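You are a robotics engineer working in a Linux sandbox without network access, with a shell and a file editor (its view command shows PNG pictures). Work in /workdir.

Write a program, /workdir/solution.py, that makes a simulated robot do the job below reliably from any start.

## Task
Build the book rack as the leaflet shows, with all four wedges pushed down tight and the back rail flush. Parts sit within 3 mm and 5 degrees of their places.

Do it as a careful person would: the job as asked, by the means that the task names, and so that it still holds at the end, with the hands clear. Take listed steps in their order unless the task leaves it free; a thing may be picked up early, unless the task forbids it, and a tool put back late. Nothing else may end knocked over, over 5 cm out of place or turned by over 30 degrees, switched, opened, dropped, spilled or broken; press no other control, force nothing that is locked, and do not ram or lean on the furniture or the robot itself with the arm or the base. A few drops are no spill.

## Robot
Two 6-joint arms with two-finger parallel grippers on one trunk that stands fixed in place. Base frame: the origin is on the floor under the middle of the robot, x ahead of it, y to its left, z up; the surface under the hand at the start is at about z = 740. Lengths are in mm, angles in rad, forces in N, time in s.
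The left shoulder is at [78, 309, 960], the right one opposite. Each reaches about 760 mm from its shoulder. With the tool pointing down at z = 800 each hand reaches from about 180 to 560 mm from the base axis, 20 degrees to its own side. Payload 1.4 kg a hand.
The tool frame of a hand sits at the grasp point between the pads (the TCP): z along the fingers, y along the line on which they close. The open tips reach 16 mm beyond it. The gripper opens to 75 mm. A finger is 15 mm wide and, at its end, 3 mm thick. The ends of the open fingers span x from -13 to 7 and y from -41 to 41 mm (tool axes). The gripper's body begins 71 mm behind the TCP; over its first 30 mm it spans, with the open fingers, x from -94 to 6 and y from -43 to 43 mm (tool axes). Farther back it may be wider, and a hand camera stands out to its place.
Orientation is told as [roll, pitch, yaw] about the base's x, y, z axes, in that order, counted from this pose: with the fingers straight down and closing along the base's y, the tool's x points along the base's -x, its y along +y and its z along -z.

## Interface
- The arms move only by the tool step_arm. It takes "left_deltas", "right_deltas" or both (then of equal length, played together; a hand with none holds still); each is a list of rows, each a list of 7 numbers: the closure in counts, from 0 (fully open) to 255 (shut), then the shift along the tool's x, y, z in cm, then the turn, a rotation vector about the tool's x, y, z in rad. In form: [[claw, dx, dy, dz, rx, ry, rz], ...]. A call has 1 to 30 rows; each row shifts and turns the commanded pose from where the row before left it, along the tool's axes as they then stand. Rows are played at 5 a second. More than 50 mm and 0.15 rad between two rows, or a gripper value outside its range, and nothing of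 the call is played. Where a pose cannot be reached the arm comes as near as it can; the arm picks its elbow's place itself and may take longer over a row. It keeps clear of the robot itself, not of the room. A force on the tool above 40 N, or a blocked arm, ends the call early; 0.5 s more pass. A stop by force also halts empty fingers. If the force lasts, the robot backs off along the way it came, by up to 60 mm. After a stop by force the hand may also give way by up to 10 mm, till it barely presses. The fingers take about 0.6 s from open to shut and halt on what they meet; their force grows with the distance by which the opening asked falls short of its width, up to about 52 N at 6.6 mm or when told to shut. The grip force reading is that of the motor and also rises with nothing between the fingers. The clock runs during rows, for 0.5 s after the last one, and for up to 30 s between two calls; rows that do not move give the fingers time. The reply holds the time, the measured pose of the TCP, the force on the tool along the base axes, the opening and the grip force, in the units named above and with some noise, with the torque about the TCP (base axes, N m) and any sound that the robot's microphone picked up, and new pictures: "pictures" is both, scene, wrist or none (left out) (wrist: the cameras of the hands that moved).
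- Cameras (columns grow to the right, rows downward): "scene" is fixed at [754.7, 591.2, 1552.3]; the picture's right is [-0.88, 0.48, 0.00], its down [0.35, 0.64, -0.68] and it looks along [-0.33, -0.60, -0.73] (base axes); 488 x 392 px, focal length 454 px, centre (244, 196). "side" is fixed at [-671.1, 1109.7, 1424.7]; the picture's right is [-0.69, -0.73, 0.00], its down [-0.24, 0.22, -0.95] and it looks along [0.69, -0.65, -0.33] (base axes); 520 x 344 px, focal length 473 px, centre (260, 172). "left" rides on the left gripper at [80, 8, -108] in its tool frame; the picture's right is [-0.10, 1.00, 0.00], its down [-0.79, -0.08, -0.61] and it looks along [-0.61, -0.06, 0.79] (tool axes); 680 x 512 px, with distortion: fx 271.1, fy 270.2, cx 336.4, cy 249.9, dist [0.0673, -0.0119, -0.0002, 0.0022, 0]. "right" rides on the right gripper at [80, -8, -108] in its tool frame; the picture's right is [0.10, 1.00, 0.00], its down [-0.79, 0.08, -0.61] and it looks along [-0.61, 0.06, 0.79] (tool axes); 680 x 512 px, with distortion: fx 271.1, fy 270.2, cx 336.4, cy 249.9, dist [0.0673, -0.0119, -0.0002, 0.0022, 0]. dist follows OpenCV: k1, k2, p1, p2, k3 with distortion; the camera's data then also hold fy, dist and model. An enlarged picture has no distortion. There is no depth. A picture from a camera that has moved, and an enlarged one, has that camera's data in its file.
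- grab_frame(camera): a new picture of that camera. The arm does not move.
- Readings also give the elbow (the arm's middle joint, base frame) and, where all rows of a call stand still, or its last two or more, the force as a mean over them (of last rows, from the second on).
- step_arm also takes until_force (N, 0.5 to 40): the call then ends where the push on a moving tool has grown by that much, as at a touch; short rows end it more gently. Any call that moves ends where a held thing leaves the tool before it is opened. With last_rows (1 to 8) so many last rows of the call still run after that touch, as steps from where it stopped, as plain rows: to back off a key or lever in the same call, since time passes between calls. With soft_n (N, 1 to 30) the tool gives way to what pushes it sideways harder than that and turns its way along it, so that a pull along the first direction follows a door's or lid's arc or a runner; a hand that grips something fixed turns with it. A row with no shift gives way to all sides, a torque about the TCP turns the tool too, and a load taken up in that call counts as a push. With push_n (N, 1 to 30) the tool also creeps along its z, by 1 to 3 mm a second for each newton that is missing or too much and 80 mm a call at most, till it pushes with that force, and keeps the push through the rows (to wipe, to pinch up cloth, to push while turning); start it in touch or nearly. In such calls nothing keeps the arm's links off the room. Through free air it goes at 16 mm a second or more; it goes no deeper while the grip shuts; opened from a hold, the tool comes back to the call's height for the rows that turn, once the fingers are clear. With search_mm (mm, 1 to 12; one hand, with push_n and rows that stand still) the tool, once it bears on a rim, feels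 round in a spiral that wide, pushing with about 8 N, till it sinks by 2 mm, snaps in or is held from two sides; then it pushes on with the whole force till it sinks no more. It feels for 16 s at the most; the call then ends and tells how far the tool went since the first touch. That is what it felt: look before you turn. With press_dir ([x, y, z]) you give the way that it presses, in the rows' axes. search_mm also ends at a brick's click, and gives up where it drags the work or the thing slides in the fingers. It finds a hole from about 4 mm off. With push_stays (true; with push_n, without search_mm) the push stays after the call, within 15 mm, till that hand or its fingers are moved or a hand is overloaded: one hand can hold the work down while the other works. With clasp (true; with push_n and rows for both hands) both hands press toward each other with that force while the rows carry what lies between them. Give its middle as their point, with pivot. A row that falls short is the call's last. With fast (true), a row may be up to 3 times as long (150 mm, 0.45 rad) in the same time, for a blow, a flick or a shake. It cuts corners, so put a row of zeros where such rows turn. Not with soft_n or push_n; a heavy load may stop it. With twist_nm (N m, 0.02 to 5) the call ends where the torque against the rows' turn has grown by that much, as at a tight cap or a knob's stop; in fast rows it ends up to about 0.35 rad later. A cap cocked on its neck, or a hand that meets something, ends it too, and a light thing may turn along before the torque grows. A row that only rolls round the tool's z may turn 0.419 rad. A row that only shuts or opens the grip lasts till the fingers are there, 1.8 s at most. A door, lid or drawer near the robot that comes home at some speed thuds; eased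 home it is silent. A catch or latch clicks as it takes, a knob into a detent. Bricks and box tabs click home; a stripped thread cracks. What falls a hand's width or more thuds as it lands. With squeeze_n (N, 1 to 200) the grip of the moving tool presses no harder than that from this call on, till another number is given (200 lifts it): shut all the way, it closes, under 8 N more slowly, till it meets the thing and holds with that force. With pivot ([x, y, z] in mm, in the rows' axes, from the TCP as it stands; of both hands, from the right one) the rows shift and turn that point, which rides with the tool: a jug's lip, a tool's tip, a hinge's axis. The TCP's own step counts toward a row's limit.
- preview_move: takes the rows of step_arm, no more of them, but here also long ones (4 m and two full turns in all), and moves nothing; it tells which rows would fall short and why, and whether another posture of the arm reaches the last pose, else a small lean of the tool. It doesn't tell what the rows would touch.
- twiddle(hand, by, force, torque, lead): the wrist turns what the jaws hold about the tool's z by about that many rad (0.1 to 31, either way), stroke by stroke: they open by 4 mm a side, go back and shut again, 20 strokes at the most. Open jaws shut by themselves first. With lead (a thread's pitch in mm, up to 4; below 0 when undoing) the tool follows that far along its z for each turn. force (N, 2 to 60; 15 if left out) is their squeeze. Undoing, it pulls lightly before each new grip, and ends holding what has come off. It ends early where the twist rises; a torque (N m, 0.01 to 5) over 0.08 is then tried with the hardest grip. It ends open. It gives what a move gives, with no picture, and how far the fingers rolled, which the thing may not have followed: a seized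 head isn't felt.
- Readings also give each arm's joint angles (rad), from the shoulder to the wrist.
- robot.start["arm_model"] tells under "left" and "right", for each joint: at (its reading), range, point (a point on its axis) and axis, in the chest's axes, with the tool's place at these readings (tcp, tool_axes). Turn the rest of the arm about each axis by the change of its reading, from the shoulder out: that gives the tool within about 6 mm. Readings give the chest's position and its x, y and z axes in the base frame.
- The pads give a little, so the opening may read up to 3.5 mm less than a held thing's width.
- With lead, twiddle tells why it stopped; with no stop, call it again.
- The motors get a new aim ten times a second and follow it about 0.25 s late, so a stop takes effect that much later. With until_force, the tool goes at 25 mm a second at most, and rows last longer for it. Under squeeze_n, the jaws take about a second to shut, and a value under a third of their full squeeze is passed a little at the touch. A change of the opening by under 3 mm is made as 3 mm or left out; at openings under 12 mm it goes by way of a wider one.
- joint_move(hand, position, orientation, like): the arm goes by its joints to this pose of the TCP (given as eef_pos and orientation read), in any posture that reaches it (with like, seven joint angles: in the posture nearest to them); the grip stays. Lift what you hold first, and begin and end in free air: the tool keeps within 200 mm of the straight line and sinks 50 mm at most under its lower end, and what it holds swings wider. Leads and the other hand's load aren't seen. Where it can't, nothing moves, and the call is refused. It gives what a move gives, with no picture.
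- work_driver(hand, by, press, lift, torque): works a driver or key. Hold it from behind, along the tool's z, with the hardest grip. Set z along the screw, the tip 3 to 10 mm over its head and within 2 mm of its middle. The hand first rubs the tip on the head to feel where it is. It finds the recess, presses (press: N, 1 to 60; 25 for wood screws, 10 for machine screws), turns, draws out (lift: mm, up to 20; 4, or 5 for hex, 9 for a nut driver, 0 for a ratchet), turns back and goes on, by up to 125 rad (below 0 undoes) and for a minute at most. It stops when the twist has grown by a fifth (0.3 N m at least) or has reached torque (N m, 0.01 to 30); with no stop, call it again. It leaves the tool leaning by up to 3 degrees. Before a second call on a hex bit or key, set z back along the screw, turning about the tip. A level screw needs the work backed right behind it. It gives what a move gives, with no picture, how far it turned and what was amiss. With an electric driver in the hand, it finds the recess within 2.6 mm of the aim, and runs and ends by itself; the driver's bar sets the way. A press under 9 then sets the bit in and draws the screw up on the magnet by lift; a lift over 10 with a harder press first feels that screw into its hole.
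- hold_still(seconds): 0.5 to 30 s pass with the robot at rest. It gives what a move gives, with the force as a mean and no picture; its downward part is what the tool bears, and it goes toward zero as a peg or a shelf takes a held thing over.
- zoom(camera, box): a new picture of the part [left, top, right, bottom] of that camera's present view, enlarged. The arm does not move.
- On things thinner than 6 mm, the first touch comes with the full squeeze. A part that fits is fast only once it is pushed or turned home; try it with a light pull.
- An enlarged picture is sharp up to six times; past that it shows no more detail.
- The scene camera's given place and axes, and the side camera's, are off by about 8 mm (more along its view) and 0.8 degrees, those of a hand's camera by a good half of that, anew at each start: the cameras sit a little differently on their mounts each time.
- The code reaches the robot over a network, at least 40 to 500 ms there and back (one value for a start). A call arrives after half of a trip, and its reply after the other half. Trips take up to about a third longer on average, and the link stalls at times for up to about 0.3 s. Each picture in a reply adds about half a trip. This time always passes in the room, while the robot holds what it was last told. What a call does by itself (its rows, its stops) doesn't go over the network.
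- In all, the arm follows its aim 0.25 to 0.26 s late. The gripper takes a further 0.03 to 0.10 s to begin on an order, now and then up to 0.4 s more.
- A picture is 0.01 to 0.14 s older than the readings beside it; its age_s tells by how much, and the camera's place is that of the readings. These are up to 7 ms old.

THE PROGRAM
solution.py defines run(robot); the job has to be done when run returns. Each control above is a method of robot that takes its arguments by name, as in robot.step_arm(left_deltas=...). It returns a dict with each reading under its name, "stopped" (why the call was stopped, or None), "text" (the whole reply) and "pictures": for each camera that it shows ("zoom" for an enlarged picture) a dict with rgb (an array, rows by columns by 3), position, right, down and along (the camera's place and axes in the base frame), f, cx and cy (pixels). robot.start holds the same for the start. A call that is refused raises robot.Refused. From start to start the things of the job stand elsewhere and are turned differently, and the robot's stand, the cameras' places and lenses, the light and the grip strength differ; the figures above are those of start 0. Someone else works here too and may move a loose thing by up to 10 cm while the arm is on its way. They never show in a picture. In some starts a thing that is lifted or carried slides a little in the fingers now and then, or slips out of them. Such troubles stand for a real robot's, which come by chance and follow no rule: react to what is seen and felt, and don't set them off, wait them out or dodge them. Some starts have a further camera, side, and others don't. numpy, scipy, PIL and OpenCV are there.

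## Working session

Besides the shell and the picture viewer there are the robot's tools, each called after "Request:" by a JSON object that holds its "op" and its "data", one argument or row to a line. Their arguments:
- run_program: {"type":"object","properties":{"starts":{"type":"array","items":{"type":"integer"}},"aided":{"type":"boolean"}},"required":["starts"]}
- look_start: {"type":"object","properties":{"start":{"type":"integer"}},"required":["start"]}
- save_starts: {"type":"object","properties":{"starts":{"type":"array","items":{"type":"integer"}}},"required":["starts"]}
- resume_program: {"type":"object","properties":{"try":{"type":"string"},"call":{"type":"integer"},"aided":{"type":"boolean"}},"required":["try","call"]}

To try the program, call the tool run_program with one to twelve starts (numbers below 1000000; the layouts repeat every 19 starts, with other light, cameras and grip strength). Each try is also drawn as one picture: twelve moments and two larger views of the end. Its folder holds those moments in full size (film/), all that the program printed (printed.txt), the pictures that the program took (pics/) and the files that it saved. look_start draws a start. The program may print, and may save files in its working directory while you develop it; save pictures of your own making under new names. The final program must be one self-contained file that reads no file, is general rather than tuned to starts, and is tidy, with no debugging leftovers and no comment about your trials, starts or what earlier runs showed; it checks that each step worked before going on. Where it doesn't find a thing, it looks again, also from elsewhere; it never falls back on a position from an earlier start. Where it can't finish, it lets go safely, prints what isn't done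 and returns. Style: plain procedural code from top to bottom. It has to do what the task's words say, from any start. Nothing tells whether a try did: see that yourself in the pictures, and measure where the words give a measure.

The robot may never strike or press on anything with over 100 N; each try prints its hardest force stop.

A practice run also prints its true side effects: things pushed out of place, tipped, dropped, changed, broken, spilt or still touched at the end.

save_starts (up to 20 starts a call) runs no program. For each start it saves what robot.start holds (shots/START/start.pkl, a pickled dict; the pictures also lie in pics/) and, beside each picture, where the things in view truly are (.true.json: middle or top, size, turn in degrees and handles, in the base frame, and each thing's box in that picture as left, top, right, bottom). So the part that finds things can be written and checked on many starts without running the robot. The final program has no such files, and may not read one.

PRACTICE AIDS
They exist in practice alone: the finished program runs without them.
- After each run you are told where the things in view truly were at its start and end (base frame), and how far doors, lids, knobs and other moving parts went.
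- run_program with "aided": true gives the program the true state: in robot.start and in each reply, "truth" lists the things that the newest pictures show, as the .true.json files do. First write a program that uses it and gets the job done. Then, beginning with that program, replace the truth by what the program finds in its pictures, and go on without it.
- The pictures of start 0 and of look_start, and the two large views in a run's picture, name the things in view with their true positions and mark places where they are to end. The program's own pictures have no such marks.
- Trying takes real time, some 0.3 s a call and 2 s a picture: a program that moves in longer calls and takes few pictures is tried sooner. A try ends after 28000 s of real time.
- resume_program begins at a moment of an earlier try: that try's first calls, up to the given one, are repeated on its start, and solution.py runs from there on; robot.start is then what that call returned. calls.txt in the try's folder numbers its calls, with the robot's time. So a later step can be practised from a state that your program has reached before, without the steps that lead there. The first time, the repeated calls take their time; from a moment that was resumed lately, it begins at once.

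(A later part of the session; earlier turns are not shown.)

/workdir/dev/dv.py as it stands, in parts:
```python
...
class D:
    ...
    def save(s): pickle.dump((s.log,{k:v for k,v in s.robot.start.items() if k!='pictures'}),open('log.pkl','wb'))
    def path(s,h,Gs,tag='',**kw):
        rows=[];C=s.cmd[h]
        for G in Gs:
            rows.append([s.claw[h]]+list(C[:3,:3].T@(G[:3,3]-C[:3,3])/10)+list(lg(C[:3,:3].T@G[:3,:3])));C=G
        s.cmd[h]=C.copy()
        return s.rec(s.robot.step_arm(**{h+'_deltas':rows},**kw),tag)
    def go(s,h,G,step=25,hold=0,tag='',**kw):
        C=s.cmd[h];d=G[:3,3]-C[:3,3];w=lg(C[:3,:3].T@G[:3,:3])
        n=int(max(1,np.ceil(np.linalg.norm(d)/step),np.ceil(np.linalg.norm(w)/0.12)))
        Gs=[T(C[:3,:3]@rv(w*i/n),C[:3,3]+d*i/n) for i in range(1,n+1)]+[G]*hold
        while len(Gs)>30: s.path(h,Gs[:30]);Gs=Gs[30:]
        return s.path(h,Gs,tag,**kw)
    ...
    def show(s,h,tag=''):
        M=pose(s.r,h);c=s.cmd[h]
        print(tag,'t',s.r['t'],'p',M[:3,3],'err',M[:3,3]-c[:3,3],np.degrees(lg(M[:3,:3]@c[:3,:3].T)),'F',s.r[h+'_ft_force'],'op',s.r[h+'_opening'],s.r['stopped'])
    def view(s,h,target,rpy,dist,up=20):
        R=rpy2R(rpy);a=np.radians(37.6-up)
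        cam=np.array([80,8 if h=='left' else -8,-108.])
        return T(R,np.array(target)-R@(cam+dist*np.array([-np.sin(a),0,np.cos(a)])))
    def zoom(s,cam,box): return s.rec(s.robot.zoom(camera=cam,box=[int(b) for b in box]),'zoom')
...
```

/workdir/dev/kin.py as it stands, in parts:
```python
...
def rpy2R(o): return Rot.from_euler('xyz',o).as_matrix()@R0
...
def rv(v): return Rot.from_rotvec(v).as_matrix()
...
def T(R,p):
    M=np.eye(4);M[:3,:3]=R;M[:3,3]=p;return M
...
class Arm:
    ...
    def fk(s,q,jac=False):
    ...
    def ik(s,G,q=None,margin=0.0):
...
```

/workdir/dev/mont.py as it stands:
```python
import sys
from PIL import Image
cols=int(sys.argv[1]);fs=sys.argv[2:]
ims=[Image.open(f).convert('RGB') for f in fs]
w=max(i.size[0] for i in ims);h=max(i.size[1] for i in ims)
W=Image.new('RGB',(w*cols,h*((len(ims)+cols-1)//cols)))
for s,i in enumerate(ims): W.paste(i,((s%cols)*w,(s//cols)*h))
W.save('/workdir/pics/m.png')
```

View /workdir/pics/m.png

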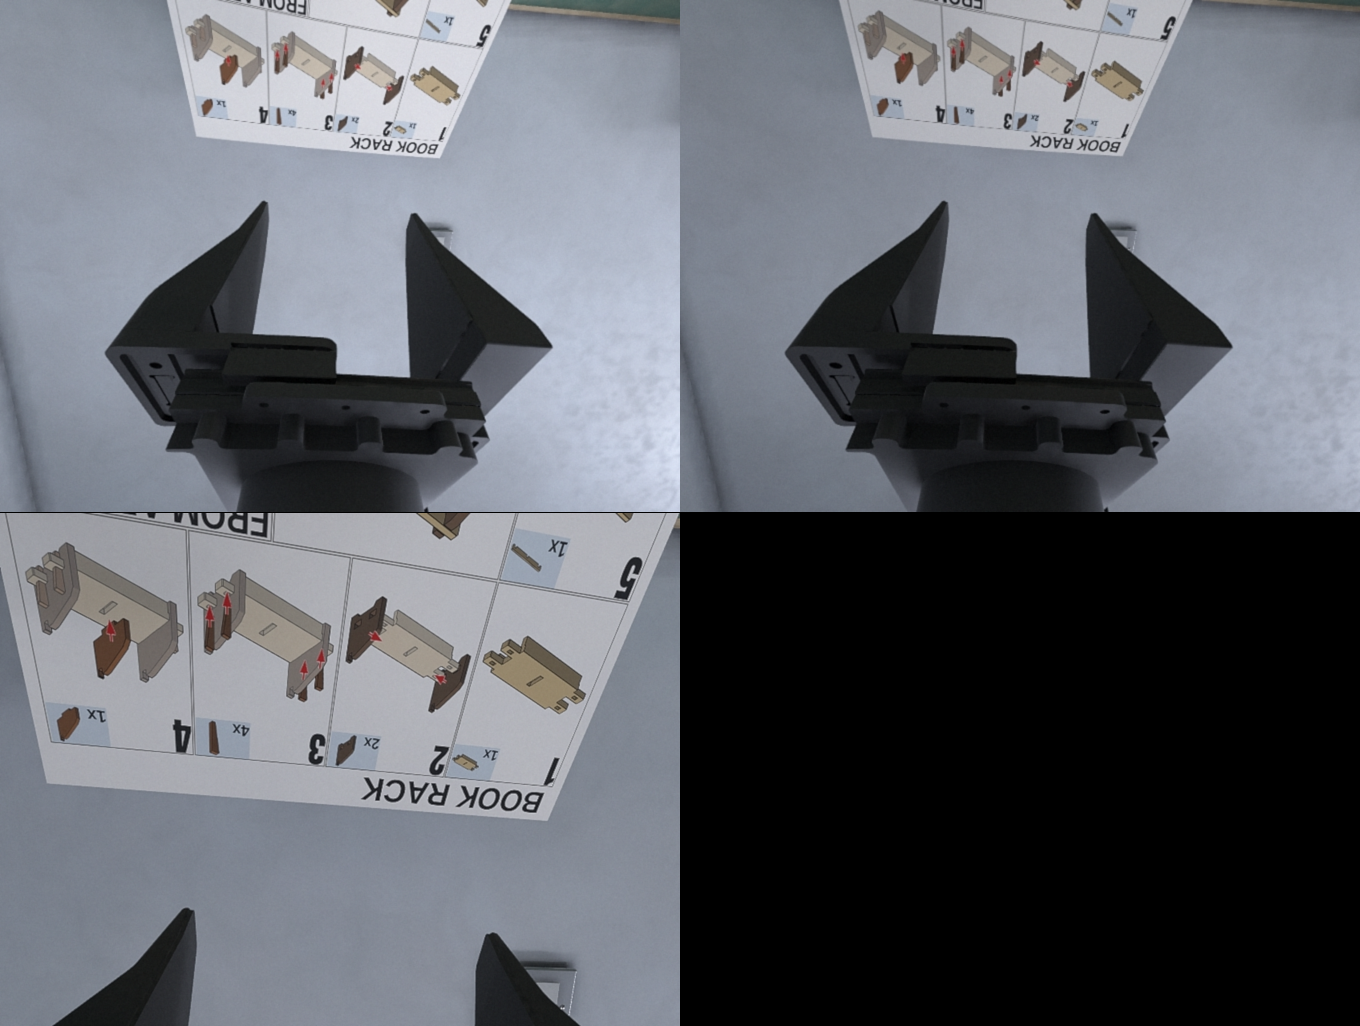

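```bash
cd /workdir/dev; cat > reach.py <<'EOF'
import pickle
from kin import *
st=pickle.load(open('../shots/0/start.pkl','rb'))
A=Arm(st,'right')
np.set_printoptions(precision=2,suppress=True,linewidth=150)
M,Jm,P=A.fk(np.array([0,0,np.pi/2,np.pi/2,np.pi/2,0]),True)
print(M,'\n',P,'\n',Jm[3:].T)
for z in (780,820,870,920):
  for tilt in (0,15,30,45,60,75,90):
    ok=[]
    q=None
    for r in range(150,800,10):
        G=T(rpy2R([0,-np.radians(tilt),0]),[60+r,-300,z])
        qq,e=A.ik(G,q)
        if e<1: ok.append((r,qq));q=qq
    if ok: print(z,tilt,ok[0][0],ok[-1][0],ok[0][1],ok[-1][1])
EOF
python3 reach.py
```

```text
[[  -1.     -0.      0.    281.02]
 [  -0.      1.      0.   -300.02]
 [  -0.      0.     -1.   1043.74]
 [   0.      0.      0.      1.  ]] 
 [[  60.   -300.    919.1 ]
 [  80.04 -299.97  960.  ]
 [  80.04 -299.95 1223.96]
 [ 324.95 -299.97 1283.99]
 [ 364.51 -300.05 1209.98]
 [ 325.01 -300.01 1174.68]] 
 [[ 0.  0.  1.]
 [ 0.  1.  0.]
 [ 0.  1. -0.]
 [ 0.  1.  0.]
 [-1. -0. -0.]
 [ 0.  0. -1.]]
780 0 150 480 [0.   0.09 2.65 0.4  1.57 0.  ] [0.   1.27 0.61 1.26 1.57 0.  ]
780 15 150 550 [ 0.   -0.18  2.89  0.18  1.57  0.  ] [0.   1.36 0.42 1.1  1.57 0.  ]
780 30 180 610 [ 0.   -0.27  3.02 -0.14  1.57  0.  ] [0.   1.33 0.54 0.75 1.57 0.  ]
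780 45 250 670 [ 0.    0.08  3.02 -0.74  1.57  0.  ] [0.   1.4  0.51 0.45 1.57 0.  ]
780 60 290 720 [ 0.    0.56  3.05 -1.51  1.57  0.  ] [0.   1.53 0.41 0.15 1.57 0.  ]
780 75 440 750 [ 0.    0.84  2.53 -1.54  1.57  0.  ] [ 0.    1.65  0.38 -0.2   1.57  0.  ]
780 90 570 750 [ 0.    1.15  1.95 -1.54  1.57  0.  ] [ 0.    1.67  0.59 -0.69  1.57  0.  ]
820 0 150 480 [ 0.   -0.07  2.58  0.63  1.57  0.  ] [0.   1.28 0.43 1.43 1.57 0.  ]
820 15 150 540 [ 0.   -0.38  2.79  0.47  1.57  0.  ] [0.   1.23 0.53 1.13 1.57 0.  ]
820 30 150 610 [ 0.   -0.77  2.99  0.4   1.57  0.  ] [0.   1.36 0.32 0.94 1.57 0.  ]
820 45 220 670 [ 0.   -0.48  3.05 -0.21  1.57  0.  ] [0.   1.38 0.39 0.59 1.57 0.  ]
820 60 290 720 [ 0.    0.09  3.05 -1.04  1.57  0.  ] [0.   1.45 0.42 0.23 1.57 0.  ]
820 75 400 750 [ 0.    0.61  2.74 -1.52  1.57  0.  ] [ 0.    1.5   0.54 -0.2   1.57  0.  ]
820 90 550 760 [ 0.    0.98  2.12 -1.53  1.57  0.  ] [ 0.    1.6   0.58 -0.6   1.57  0.  ]
870 0 150 460 [ 0.   -0.21  2.46  0.89  1.57  0.  ] [0.   1.08 0.62 1.44 1.57 0.  ]
870 15 150 530 [ 0.   -0.52  2.63  0.76  1.57  0.  ] [0.   1.17 0.44 1.27 1.57 0.  ]
870 30 150 600 [ 0.   -0.87  2.8   0.69  1.57  0.  ] [0.   1.3  0.24 1.08 1.57 0.  ]
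870 45 150 660 [ 0.   -1.33  2.95  0.74  1.57  0.  ] [0.   1.25 0.45 0.66 1.57 0.  ]
870 60 260 710 [ 0.   -0.6   3.05 -0.35  1.57  0.  ] [0.   1.27 0.59 0.24 1.57 0.  ]
870 75 330 750 [ 0.    0.14  3.03 -1.34  1.57  0.  ] [ 0.    1.38  0.56 -0.11  1.57  0.  ]
870 90 510 770 [ 0.    0.74  2.35 -1.52  1.57  0.  ] [ 0.    1.53  0.5  -0.46  1.57  0.  ]
920 0 150 440 [ 0.   -0.28  2.3   1.12  1.57  0.  ] [0.   0.96 0.65 1.53 1.57 0.  ]
920 15 150 510 [ 0.   -0.56  2.45  0.99  1.57  0.  ] [0.   1.04 0.48 1.35 1.57 0.  ]
920 30 150 580 [ 0.   -0.88  2.6   0.89  1.57  0.  ] [0.   1.11 0.41 1.1  1.57 0.  ]
920 45 150 650 [ 0.   -1.24  2.75  0.85  1.57  0.  ] [0.   1.25 0.24 0.86 1.57 0.  ]
920 60 170 700 [ 0.   -1.53  2.9   0.73  1.57  0.  ] [0.   1.16 0.6  0.33 1.57 0.  ]
920 75 300 750 [ 0.   -0.53  3.04 -0.68  1.57  0.  ] [0.   1.34 0.45 0.04 1.57 0.  ]
920 90 430 770 [ 0.    0.38  2.71 -1.52  1.57  0.  ] [ 0.    1.41  0.56 -0.39  1.57  0.  ]
```

```bash
cd /workdir; cat >> dev/dv.py <<'EOF'
    def orbit(s,h,target,az,zen,dist,up=20):
        # az: heading of the view, zen: angle of the view from straight down (deg)
        G=s.view(h,target,[0,-np.radians(zen-37.6+up),np.radians(az)],dist,up)
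        return G
    def safe(s,h,G,zsafe=950,**kw):
        q,e=s.arm[h].ik(G,margin=0.02)
        if e>1: print('unreachable',G[:3,3],e);return False
        C=s.cmd[h]
        A=C.copy();A[2,3]=max(C[2,3],zsafe);B=G.copy();B[2,3]=max(G[2,3],zsafe)
        if A[2,3]>C[2,3]+1:s.go(h,A,step=40)
        s.go(h,B,step=40);s.go(h,G,step=20,hold=4,**kw);return True
    def zat(s,h,P,half):
        p=s.log[-1]['pics'].get(h) or s.lastpic
        s.lastpic=p
        v=np.array(P)-p['position'];z=v@p['along']
        u=p['cx']+p['f']*(v@p['right'])/z;w=p['cy']+p['f']*(v@p['down'])/z
        u=np.clip(u,half,680-half);w=np.clip(w,half*.753,512-half*.753)
        return s.zoom(h,[u-half,w-half*.753,u+half,w+half*.753])
EOF
cat > solution.py <<'EOF'
import sys
sys.path.insert(0,'/workdir/dev')
from dv import *
def run(robot):
    d=D(robot)
    def shot(h,t,az,zen,dist,halves,up=22):
        if d.safe(h,d.orbit(h,t,az,zen,dist,up),pictures='wrist'):
            d.show(h,str((t,az,zen)))
            for k in halves: d.zat(h,t,k)
    shot('left',[390,185,785],0,65,220,[130])
    shot('left',[390,210,785],-20,30,220,[130])
    shot('left',[565,255,805],-60,55,260,[120])
    shot('left',[565,255,805],-15,35,260,[120])
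    shot('left',[565,255,805],55,55,260,[120])
    shot('left',[640,60,770],-45,45,250,[120])
    d.safe('left',T(rpy2R([0,0,0]),[280,430,975]))
    shot('right',[577,-40,770],20,30,330,[160])
    shot('right',[510,-150,765],57,60,220,[110])
    shot('right',[577,-40,760],0,65,300,[160])
    shot('right',[565,-385,795],50,55,250,[120])
    shot('right',[565,-350,795],0,35,250,[120])
    shot('right',[377,-312,755],-15,50,260,[190])
    shot('right',[850,-40,870],15,65,400,[180])
    d.save()
EOF
```

```text
(no output)
```

Request:
{"op": "run_program", "data": {
  "starts": [0]
}}

```text
start 0: the program ran to its end; ended at 73 s after 49 calls; force stops 0; side effects: none; picture: runs/005_start0/film.png
truly, at the start (base frame, mm): maple shelf middle [577.0, -40.0, 759.0], turned 57.0 degrees; walnut end board middle [565.0, 255.0, 806.0], turned -90.0 degrees; walnut end board middle [565.0, -315.0, 806.0], turned -90.0 degrees; cherry wedge middle [390.0, 260.0, 782.0], turned -90.0 degrees; cherry wedge middle [390.0, 210.0, 782.0], turned -90.0 degrees; cherry wedge middle [390.0, 160.0, 782.0], turned -90.0 degrees; cherry wedge middle [390.0, 110.0, 782.0], turned -90.0 degrees; cherry divider middle [565.0, -385.0, 793.0], turned -90.0 degrees; notched back rail middle [377.0, -312.0, 754.0], turned -108.0 degrees; cherry cap middle [420.0, 490.0, 749.0], turned -90.0 degrees; cherry cap middle [475.0, 490.0, 749.0], turned -90.0 degrees; notched strip middle [420.0, 600.0, 748.0], turned -90.0 degrees; cherry cap middle [530.0, 490.0, 749.0], turned -90.0 degrees; notched strip middle [475.0, 600.0, 748.0], turned -90.0 degrees; grooved post middle [420.0, 730.0, 826.0], turned -180.0 degrees; notched strip middle [530.0, 600.0, 748.0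], turned -90.0 degrees
truly, at the end (base frame, mm): maple shelf middle [577.0, -40.0, 759.0], turned 57.0 degrees; walnut end board middle [565.0, 255.0, 806.0], turned -90.0 degrees; walnut end board middle [565.0, -315.0, 806.0], turned -90.0 degrees; cherry wedge middle [390.0, 260.0, 782.0], turned -90.0 degrees; cherry wedge middle [390.0, 210.0, 782.0], turned -90.0 degrees; cherry wedge middle [390.0, 160.0, 782.0], turned -90.0 degrees; cherry wedge middle [390.0, 110.0, 782.0], turned -90.0 degrees; cherry divider middle [565.0, -385.0, 793.0], turned -90.0 degrees; notched back rail middle [377.0, -312.0, 754.0], turned -108.0 degrees; cherry cap middle [420.0, 490.0, 749.0], turned -90.0 degrees; cherry cap middle [475.0, 490.0, 749.0], turned -90.0 degrees; notched strip middle [420.0, 600.0, 748.0], turned -90.0 degrees; book rack leaflet middle [849.0, 84.0, 873.0], turned -83.0 degrees; cherry cap middle [530.0, 490.0, 749.0], turned -90.0 degrees; notched strip middle [475.0, 600.0, 748.0], turned -90.0 degrees; grooved post middle [420.0, 730.0, 826.0], turned -180.0 degrees
([390, 185, 785], 0, 65) t 4.7 p [324.  173.5 873.3] err [-0.68 -3.5   4.87] [-0.26  0.18 -1.16] F [-0.2, -0.4, 3.6] op 75.0 None
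([390, 210, 785], -20, 30) t 10.1 p [382.3 205.5 900.2] err [0.35 1.08 9.39] [ 0.36 -0.96  0.69] F [-0.2, -0.3, 3.0] op 75.0 None
([565, 255, 805], -60, 55) t 15.4 p [515.7 325.  933. ] err [-1.07  2.46 11.55] [ 0.94 -0.64  0.73] F [-0.3, -1.2, 3.9] op 75.0 None
([565, 255, 805], -15, 35) t 20.4 p [526.2 255.3 954.3] err [-0.22 -1.76 11.62] [-0.95 -1.43 -1.01] F [-2.6, 0.3, 0.3] op 75.0 None
([565, 255, 805], 55, 55) t 26.1 p [522.2 182.1 929.4] err [-1.97 -0.64  7.95] [-0.81  0.41 -0.73] F [2.3, 0.0, 2.3] op 75.0 None
([640, 60, 770], -45, 45) t 32.9 p [585.9  98.5 873.7] err [-10.22   5.93 -18.26] [1.45 1.64 7.18] F [13.7, -5.1, 1.2] op 75.0 None
unreachable [517.27 -53.23 971.08] 26.6251385486436
([510, -150, 765], 57, 60) t 44.4 p [ 473.8 -196.   862.9] err [ 1.99 -1.88  9.09] [-0.52 -0.59 -0.98] F [-0.1, 0.9, 4.2] op 75.0 None
([577, -40, 760], 0, 65) t 50.5 p [440.9 -29.4 889.4] err [ 1.73  2.6  12.16] [0.71 0.01 0.83] F [0.6, -1.9, 3.6] op 75.0 None
([565, -385, 795], 50, 55) t 56.7 p [ 510.8 -440.8  917.4] err [-0.24 -3.93 11.68] [-1.2  -0.21 -0.8 ] F [0.3, -0.6, 1.3] op 75.0 None
([565, -350, 795], 0, 35) t 62.2 p [ 532.2 -341.5  940.4] err [-0.74  0.5  15.91] [ 0.87 -1.11  0.71] F [-0.1, -0.1, 3.4] op 75.0 None
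([377, -312, 755], -15, 50) t 67.4 p [ 310.6 -282.4  882.8] err [1.22 3.2  4.59] [0.6  0.04 0.49] F [0.1, -1.2, 3.3] op 75.0 None
([850, -40, 870], 15, 65) t 73.0 p [ 631.9  -99.5 1046.5] err [ 4.65 -8.1  16.99] [ 0.54 -2.45 -1.91] F [-8.8, -3.6, -3.8] op 75.0 None
```

```bash
cd /workdir; d=$(ls -d runs/* | tail -1); ls $d/pics/*.png | xargs -n1 basename | tr '\n' ' '; python3 dev/mont.py 3 $(ls $d/pics/*zoom.png | head -6)
```

```text
000_left.png 000_right.png 000_scene.png 000_side.png 002_left.png 003_zoom.png 007_left.png 008_zoom.png 012_left.png 013_zoom.png 017_left.png 018_zoom.png 022_left.png 023_zoom.png 027_left.png 028_zoom.png 034_right.png 036_zoom.png 039_right.png 041_zoom.png 044_right.png 046_zoom.png 049_right.png 051_zoom.png 054_right.png 056_zoom.png 059_right.png 061_zoom.png 
```

View /workdir/pics/m.png

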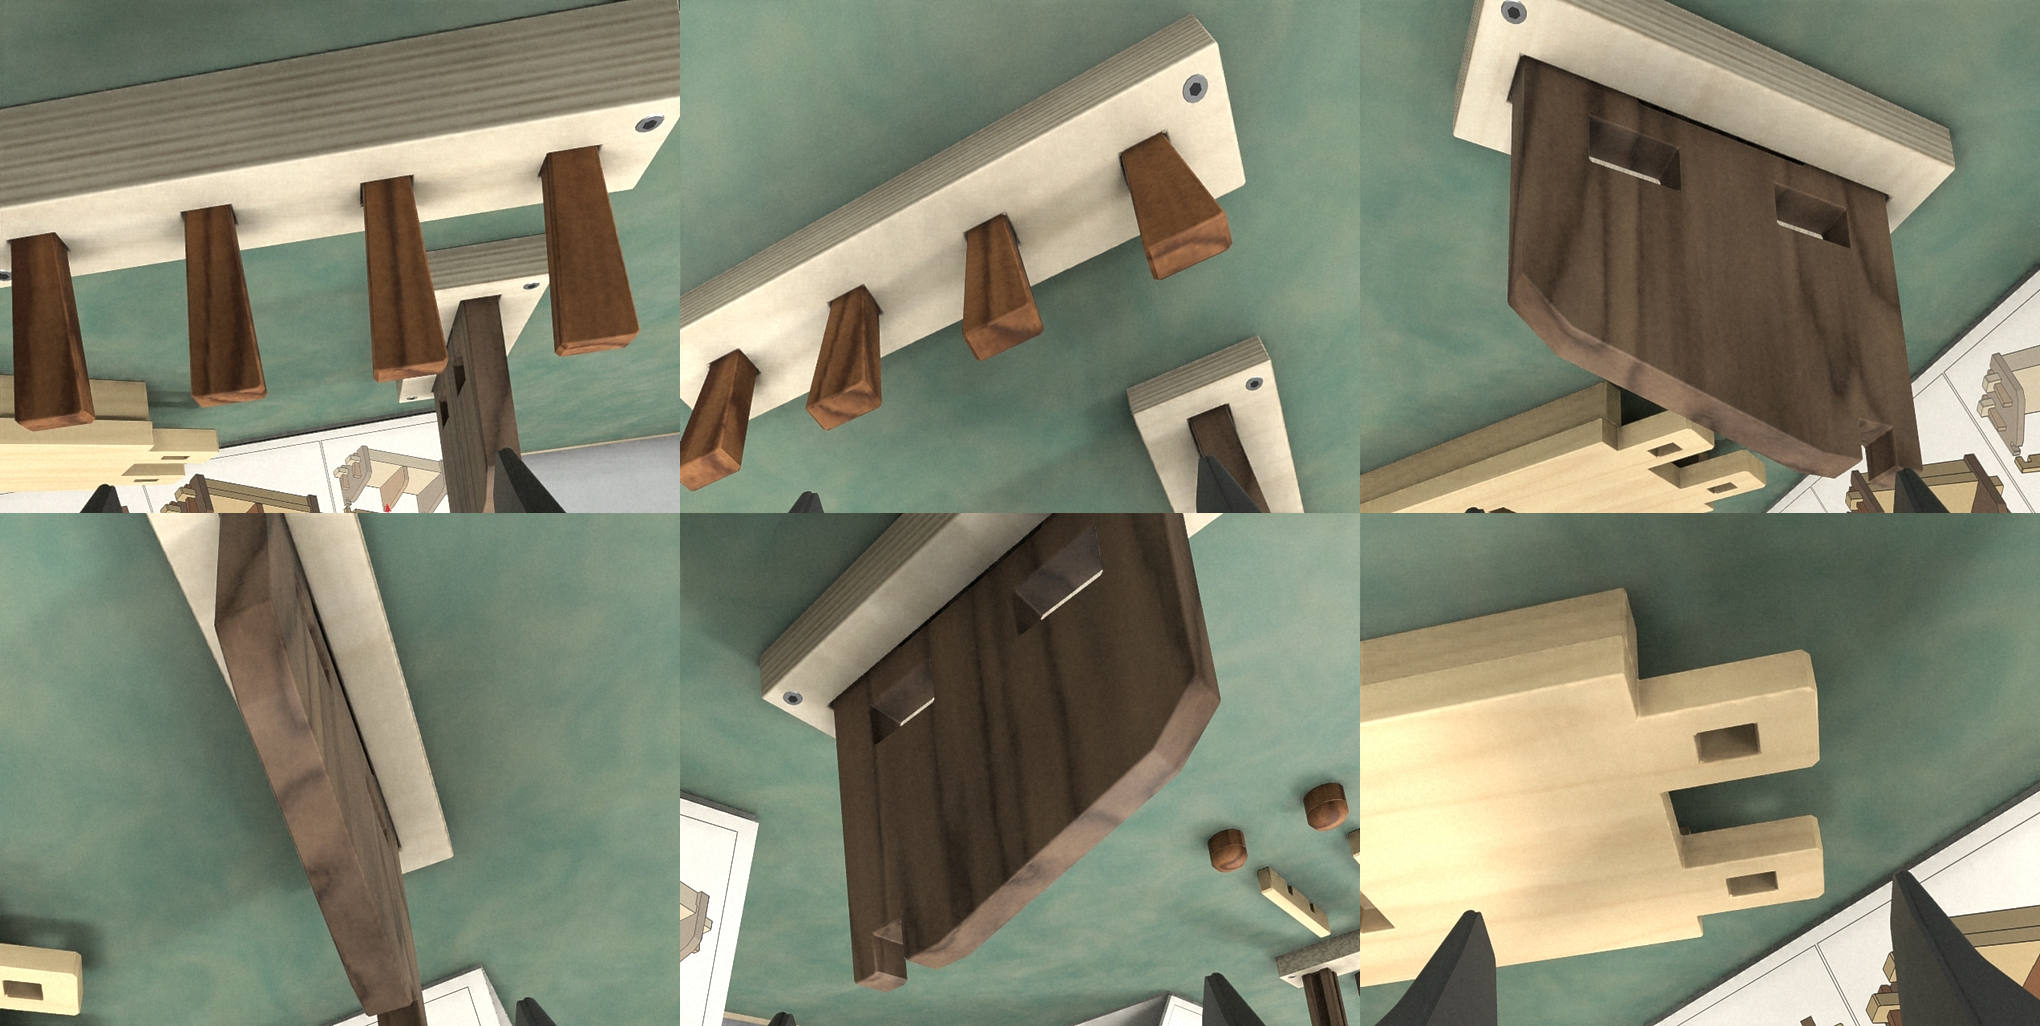

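```bash
cd /workdir; d=runs/005_start0; python3 dev/mont.py 3 $(ls $d/pics/*zoom.png | tail -6)
```

```text
(no output)
```

View /workdir/pics/m.png

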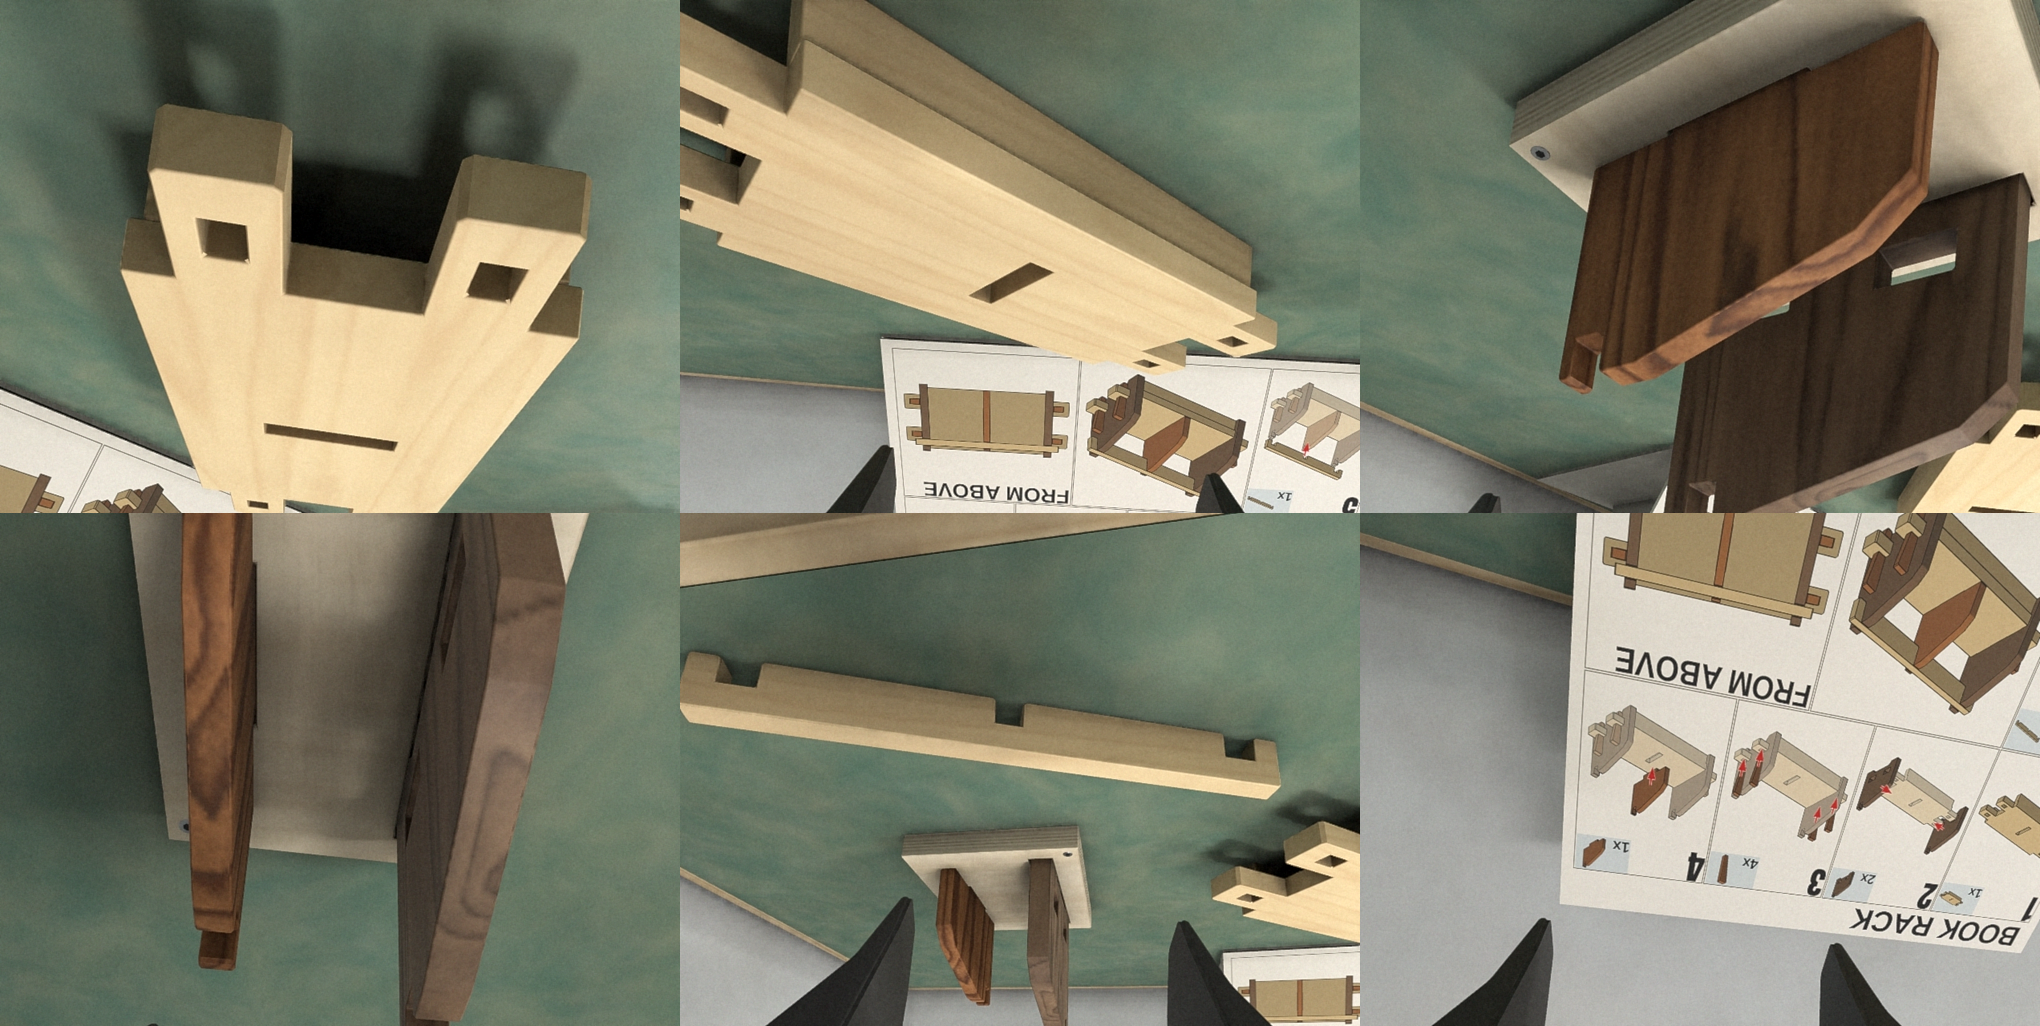

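```bash
cd /workdir/dev; cat > geo.py <<'EOF'
import json,numpy as np,cv2
from kin import *
from PIL import Image
def prism(loops,axes,lo,hi):
    """outline (anticlockwise) and holes (clockwise) in the plane axes[:2], drawn out along axes[2]"""
    E=np.eye(3)[list(axes)]
    loops=[np.array(l,float) for l in loops]
    faces=[([l@E[:2]+h*E[2] for l in loops],s*E[2]) for h,s in((lo,-1),(hi,1))]
    edges=[]
    for l in loops:
        d=np.roll(l,-1,0)-l
        n=(np.c_[d[:,1],-d[:,0]]/np.linalg.norm(d,axis=1)[:,None])@E[:2]
        P=l@E[:2]
        for i in range(len(l)):
            a,b=P[i],P[(i+1)%len(l)]
            faces.append(([np.array([a+lo*E[2],b+lo*E[2],b+hi*E[2],a+hi*E[2]])],n[i]))
            edges+=[(a+lo*E[2],b+lo*E[2],n[i],-E[2]),(a+hi*E[2],b+hi*E[2],n[i],E[2]),(a+lo*E[2],a+hi*E[2],n[i],n[i-1])]
    return faces,edges
def rect(x0,x1,y0,y1): return [(x0,y0),(x1,y0),(x1,y1),(x0,y1)]
def hole(*a): return rect(*a)[::-1]
def solid(*ps): return dict(faces=sum((p[0] for p in ps),[]),edges=np.array(sum((p[1] for p in ps),[])))
def load(f):
    j=json.load(open(f[:-4]+'.json'));j['rgb']=np.array(Image.open(f).convert('RGB'));return view(j)
def view(p):
    rgb=p['rgb'];K=np.array([[p['f'],0,p['cx']-.5],[0,p.get('fy',p['f']),p['cy']-.5],[0,0,1]])
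    if 'dist' in p: rgb=cv2.undistort(rgb,K,np.array(p['dist']))
    u,_,v=np.linalg.svd(np.c_[p['right'],p['down'],p['along']])
    return dict(rgb=rgb,K=K,T=T(u@v,p['position']),log=cv2.GaussianBlur(np.log(rgb.astype(np.float32)+12),(0,0),0.8))
def app(M,P): return P@M[:3,:3].T+M[:3,3]
def proj(K,P): return P[...,:2]/np.maximum(P[...,2:],1)*[K[0,0],K[1,1]]+K[:2,2]
inv=np.linalg.inv
def depth(v,items):
    H,W=v['rgb'].shape[:2];K=v['K']
    Z=np.zeros((H,W),np.float32);L=np.full((H,W),-1,np.int16)
    xs=((np.arange(W)-K[0,2])/K[0,0]).astype(np.float32);ys=((np.arange(H)-K[1,2])/K[1,1]).astype(np.float32)
    for k,(m,M) in enumerate(items):
        for loops,n in m['faces']:
            Ls=[app(M,l) for l in loops];n=M[:3,:3]@n;d=n@Ls[0][0]
            if d>-1e-3 or Ls[0][:,2].min()<10: continue
            U=[proj(K,l) for l in Ls]
            x0,y0=np.maximum(U[0].min(0),0).astype(int);x1,y1=np.minimum(U[0].max(0)+2,[W,H]).astype(int)
            if x1<=x0 or y1<=y0: continue
            mk=np.zeros((y1-y0,x1-x0),np.uint8)
            cv2.fillPoly(mk,[np.round((u-[x0,y0])*16).astype(np.int32) for u in U],1,shift=4)
            w=np.minimum((n[0]*xs[None,x0:x1]+n[1]*ys[y0:y1,None]+n[2])/d,1/Ls[0][:,2].min())*mk
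            up=w>Z[y0:y1,x0:x1]
            Z[y0:y1,x0:x1][up]=w[up];L[y0:y1,x0:x1][up]=k
    return Z,L
def samples(v,items,k,Z,step=8):
    m,M=items[k];K=v['K'];H,W=Z.shape
    E=m['edges'];A=app(M,E[:,0]);B=app(M,E[:,1])
    f1=np.sum((E[:,2]@M[:3,:3].T)*A,1)<0;f2=np.sum((E[:,3]@M[:3,:3].T)*A,1)<0
    ok=(f1|f2)&(A[:,2]>10)&(B[:,2]>10)&((f1!=f2)|(np.sum(E[:,2]*E[:,3],1)<0.8))
    n=np.where(ok,np.minimum(np.linalg.norm(proj(K,A)-proj(K,B),axis=1)/step,400).astype(int),0)
    e=np.repeat(np.arange(len(E)),n);s=(np.arange(n.sum())-np.repeat(np.cumsum(n)-n,n)+.5)/n[e]
    P=A[e]+(B-A)[e]*s[:,None];U=proj(K,P)
    ins=(U>3).all(1)&(U<[W-4,H-4]).all(1)
    e,s,P,U=e[ins],s[ins],P[ins],U[ins]
    Zm=cv2.erode(Z,np.ones((3,3),np.uint8))
    vis=Zm[np.round(U[:,1]).astype(int),np.round(U[:,0]).astype(int)]<1/(P[:,2]-1.5)
    return e[vis],s[vis]
def measure(v,U,D,rad,sig=None):
    N=np.c_[-D[:,1],D[:,0]];t=np.arange(-rad-1,rad+2)
    G=(U[:,None,None]+N[:,None,None]*t[None,None,:,None]+D[:,None,None]*np.array([-3,-1,1,3])[None,:,None,None]).astype(np.float32)
    pr=cv2.remap(v['log'],G[...,0].reshape(len(U),-1),G[...,1].reshape(len(U),-1),cv2.INTER_LINEAR,borderMode=cv2.BORDER_REPLICATE).reshape(len(U),4,-1,3).mean(1)
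    d=pr[:,2:]-pr[:,:-2];mu=d.mean(2,keepdims=True)
    g=np.sqrt(mu[...,0]**2+6*np.sum((d-mu)**2,2))
    pk=(g[:,1:-1]>=g[:,2:])&(g[:,1:-1]>g[:,:-2])
    sc=np.sqrt(g[:,1:-1])*pk*np.exp(-.5*(t[2:-2]/(sig or rad*.7))**2)
    i=sc.argmax(1)+1;r=np.arange(len(U))
    a,b,c=g[r,i-1],g[r,i],g[r,i+1]
    off=t[i+1]+np.clip(.5*(a-c)/np.minimum(a-2*b+c,-1e-6),-.5,.5)
    return U+N*off[:,None],N,b*(sc.max(1)>0)
def overlay(v,items,scale=1,only=None):
    Z,_=depth(v,items);im=cv2.resize(v['rgb'],None,fx=scale,fy=scale,interpolation=cv2.INTER_CUBIC)
    for k,(m,M) in enumerate(items):
        e,s=samples(v,items,k,Z,5/scale);E=m['edges']
        U=(proj(v['K'],app(M,E[e,0]+(E[e,1]-E[e,0])*s[:,None]))+.5)*scale-.5
        for u in U: cv2.circle(im,tuple(np.round(u*16).astype(int)),10,(255,0,255),-1,cv2.LINE_AA,4)
    return im
def ortho(v,M,axes,h,rng,res=4,grid=10):
    a=np.arange(rng[0],rng[1],1/res);b=np.arange(rng[3],rng[2],-1/res)
    P=np.zeros((len(b),len(a),3));P[...,axes[0]]=a[None];P[...,axes[1]]=b[:,None];P[...,axes[2]]=h
    U=proj(v['K'],app(M,P)).astype(np.float32)
    im=cv2.remap(v['rgb'],U[...,0],U[...,1],cv2.INTER_CUBIC)
    im=(255*(im/255.)**0.7).astype(np.uint8)
    for x in range(int(np.ceil(rng[0]/grid))*grid,int(rng[1]),grid):
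        cv2.putText(im,str(x),(int((x-rng[0])*res)-8,10),0,.33,(255,255,0))
        for y in range(int(np.ceil(rng[2]/grid))*grid,int(rng[3]),grid):
            cv2.drawMarker(im,(int(round((x-rng[0])*res)),int(round((rng[3]-y)*res))),(0,255,255),cv2.MARKER_CROSS,3)
    for y in range(int(np.ceil(rng[2]/grid))*grid,int(rng[3]),grid): cv2.putText(im,str(y),(0,int((rng[3]-y)*res)+4),0,.33,(255,255,0))
    return im
def sheet(ims,cols,f='/workdir/pics/m.png'):
    w=max(i.shape[1] for i in ims);h=max(i.shape[0] for i in ims)
    W=np.zeros((h*((len(ims)+cols-1)//cols),w*cols,3),np.uint8)
    for s,i in enumerate(ims): W[(s//cols)*h:,(s%cols)*w:][:i.shape[0],:i.shape[1]]=i
    Image.fromarray(W).save(f)
EOF
cat > model0.py <<'EOF'
from geo import *
G0=dict(sh=110,t0=15,t1=45,tc=2,h0=123,h1=142,hw=5.5,sw=6.3,sl=26,pt=15,r0=46,r1=58,rl=110,
 bf=84,bx1=-52,bz1=97,bx2=28,bz2=120,n0=42,n1=55,nz=106,m0=14.5,m1=45.5,mz0=23.5,mz1=39.5,
 df=60,dx1=-46,dz1=72,dx2=28,dz2=91,dn0=42,dn1=55,dnz=77,dt=25,dtz=10,
 q0=109.5,q1=125.5,qm=6.5,qz=14,
 wa=10,wb=0,
 ax=80,ay=24,az=18,ay0=-24,cx=80,cy0=-94,cy1=24,cz=18,kx=18,ky0=-175,ky1=25,kz=26)
def models(g):
    class o:pass
    o.__dict__
    for k,v in g.items(): setattr(o,k,v)
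    # shelf: long axis y
    end=[(60,o.sh),(o.t1,o.sh),(o.t1,155-o.tc),(o.t1-o.tc,155),(o.t0+o.tc,155),(o.t0,155-o.tc),(o.t0,o.sh)]
    end=end+[(-x,y) for x,y in end[::-1]]
    out=end+[(-x,-y) for x,y in end]
    c=(o.t0+o.t1)/2
    holes=[hole(sx*c-o.hw,sx*c+o.hw,*sorted((sy*o.h0,sy*o.h1))) for sx in(-1,1) for sy in(-1,1)]+[hole(-o.sl,o.sl,-o.sw,o.sw)]
    shelf=solid(prism([out]+holes,(0,1,2),39-o.pt,39),prism([rect(o.r0,o.r1,-o.rl,o.rl)],(0,1,2),0,39-o.pt),prism([rect(-o.r1,-o.r0,-o.rl,o.rl)],(0,1,2),0,39-o.pt))
    board=solid(prism([[(-66,0),(66,0),(66,120),(o.n1,120),(o.n1,o.nz),(o.n0,o.nz),(o.n0,120),(o.bx2,120),(o.bx1,o.bz1),(-66,o.bf)],hole(o.m0,o.m1,o.mz0,o.mz1),hole(-o.m1,-o.m0,o.mz0,o.mz1)],(0,2,1),-7.5,7.5))
    div=solid(prism([[(-60,o.dtz),(-o.dt,o.dtz),(-o.dt,0),(o.dt,0),(o.dt,o.dtz),(60,o.dtz),(60,91),(o.dn1,91),(o.dn1,o.dnz),(o.dn0,o.dnz),(o.dn0,91),(o.dx2,91),(o.dx1,o.dz1),(-60,o.df)]],(0,2,1),-6,6))
    def n(a,b): return [(a,0),(a,o.qz),(b,o.qz),(b,0)]
    rail=solid(prism([[(-139,0)]+n(-o.q1,-o.q0)+n(-o.qm,o.qm)+n(o.q0,o.q1)+[(139,0),(139,28),(-139,28)]],(1,2,0),-6,6))
    wedge=solid(prism([[(-10,0),(o.wb,0),(o.wa,76),(-10,76)]],(1,2,0),-5,5))
    sa=solid(prism([rect(-o.ax,o.ax,o.ay0,o.ay)],(0,1,2),0,o.az))
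    sc=solid(prism([rect(-o.cx,o.cx,o.cy0,o.cy1)],(0,1,2),0,o.cz))
    sk=solid(prism([rect(-o.kx,o.kx,o.ky0,o.ky1)],(0,1,2),0,o.kz))
    return dict(shelf=shelf,board=board,div=div,rail=rail,wedge=wedge,sa=sa,sc=sc,sk=sk)
def P(x,y,z,a=0): return T(rv([0,0,np.radians(a)]),[x,y,z])
def world(xb,yl,shelf,rail,flips=(0,0,180,180)):
    W=[('shelf',P(shelf[0],shelf[1],740,shelf[2]-90)),('rail',P(rail[0],rail[1],740,rail[2]-90)),('board',P(xb,yl,746)),('board',P(xb,yl-570,746)),('div',P(xb,yl-640,747.5)),
     ('sa',P(xb,yl,740)),('sc',P(xb,yl-570,740)),('sk',P(xb-175,yl+5,740))]
    return W+[('wedge',P(xb-175,yl+5-50*i,744,flips[i])) for i in range(4)]
EOF
cat > t1.py <<'EOF'
from model0 import *
import glob
Ms=models(G0);W=world(565,255,(577,-40,57),(377,-312,-108))
ims=[]
for f in sorted(glob.glob('../runs/005_start0/pics/*zoom.png'))[:11]:
    v=load(f);ims.append(overlay(v,[(Ms[n],inv(v['T'])@M) for n,M in W]))
sheet(ims,3)
EOF
python3 t1.py
```

```text
(no output)
```

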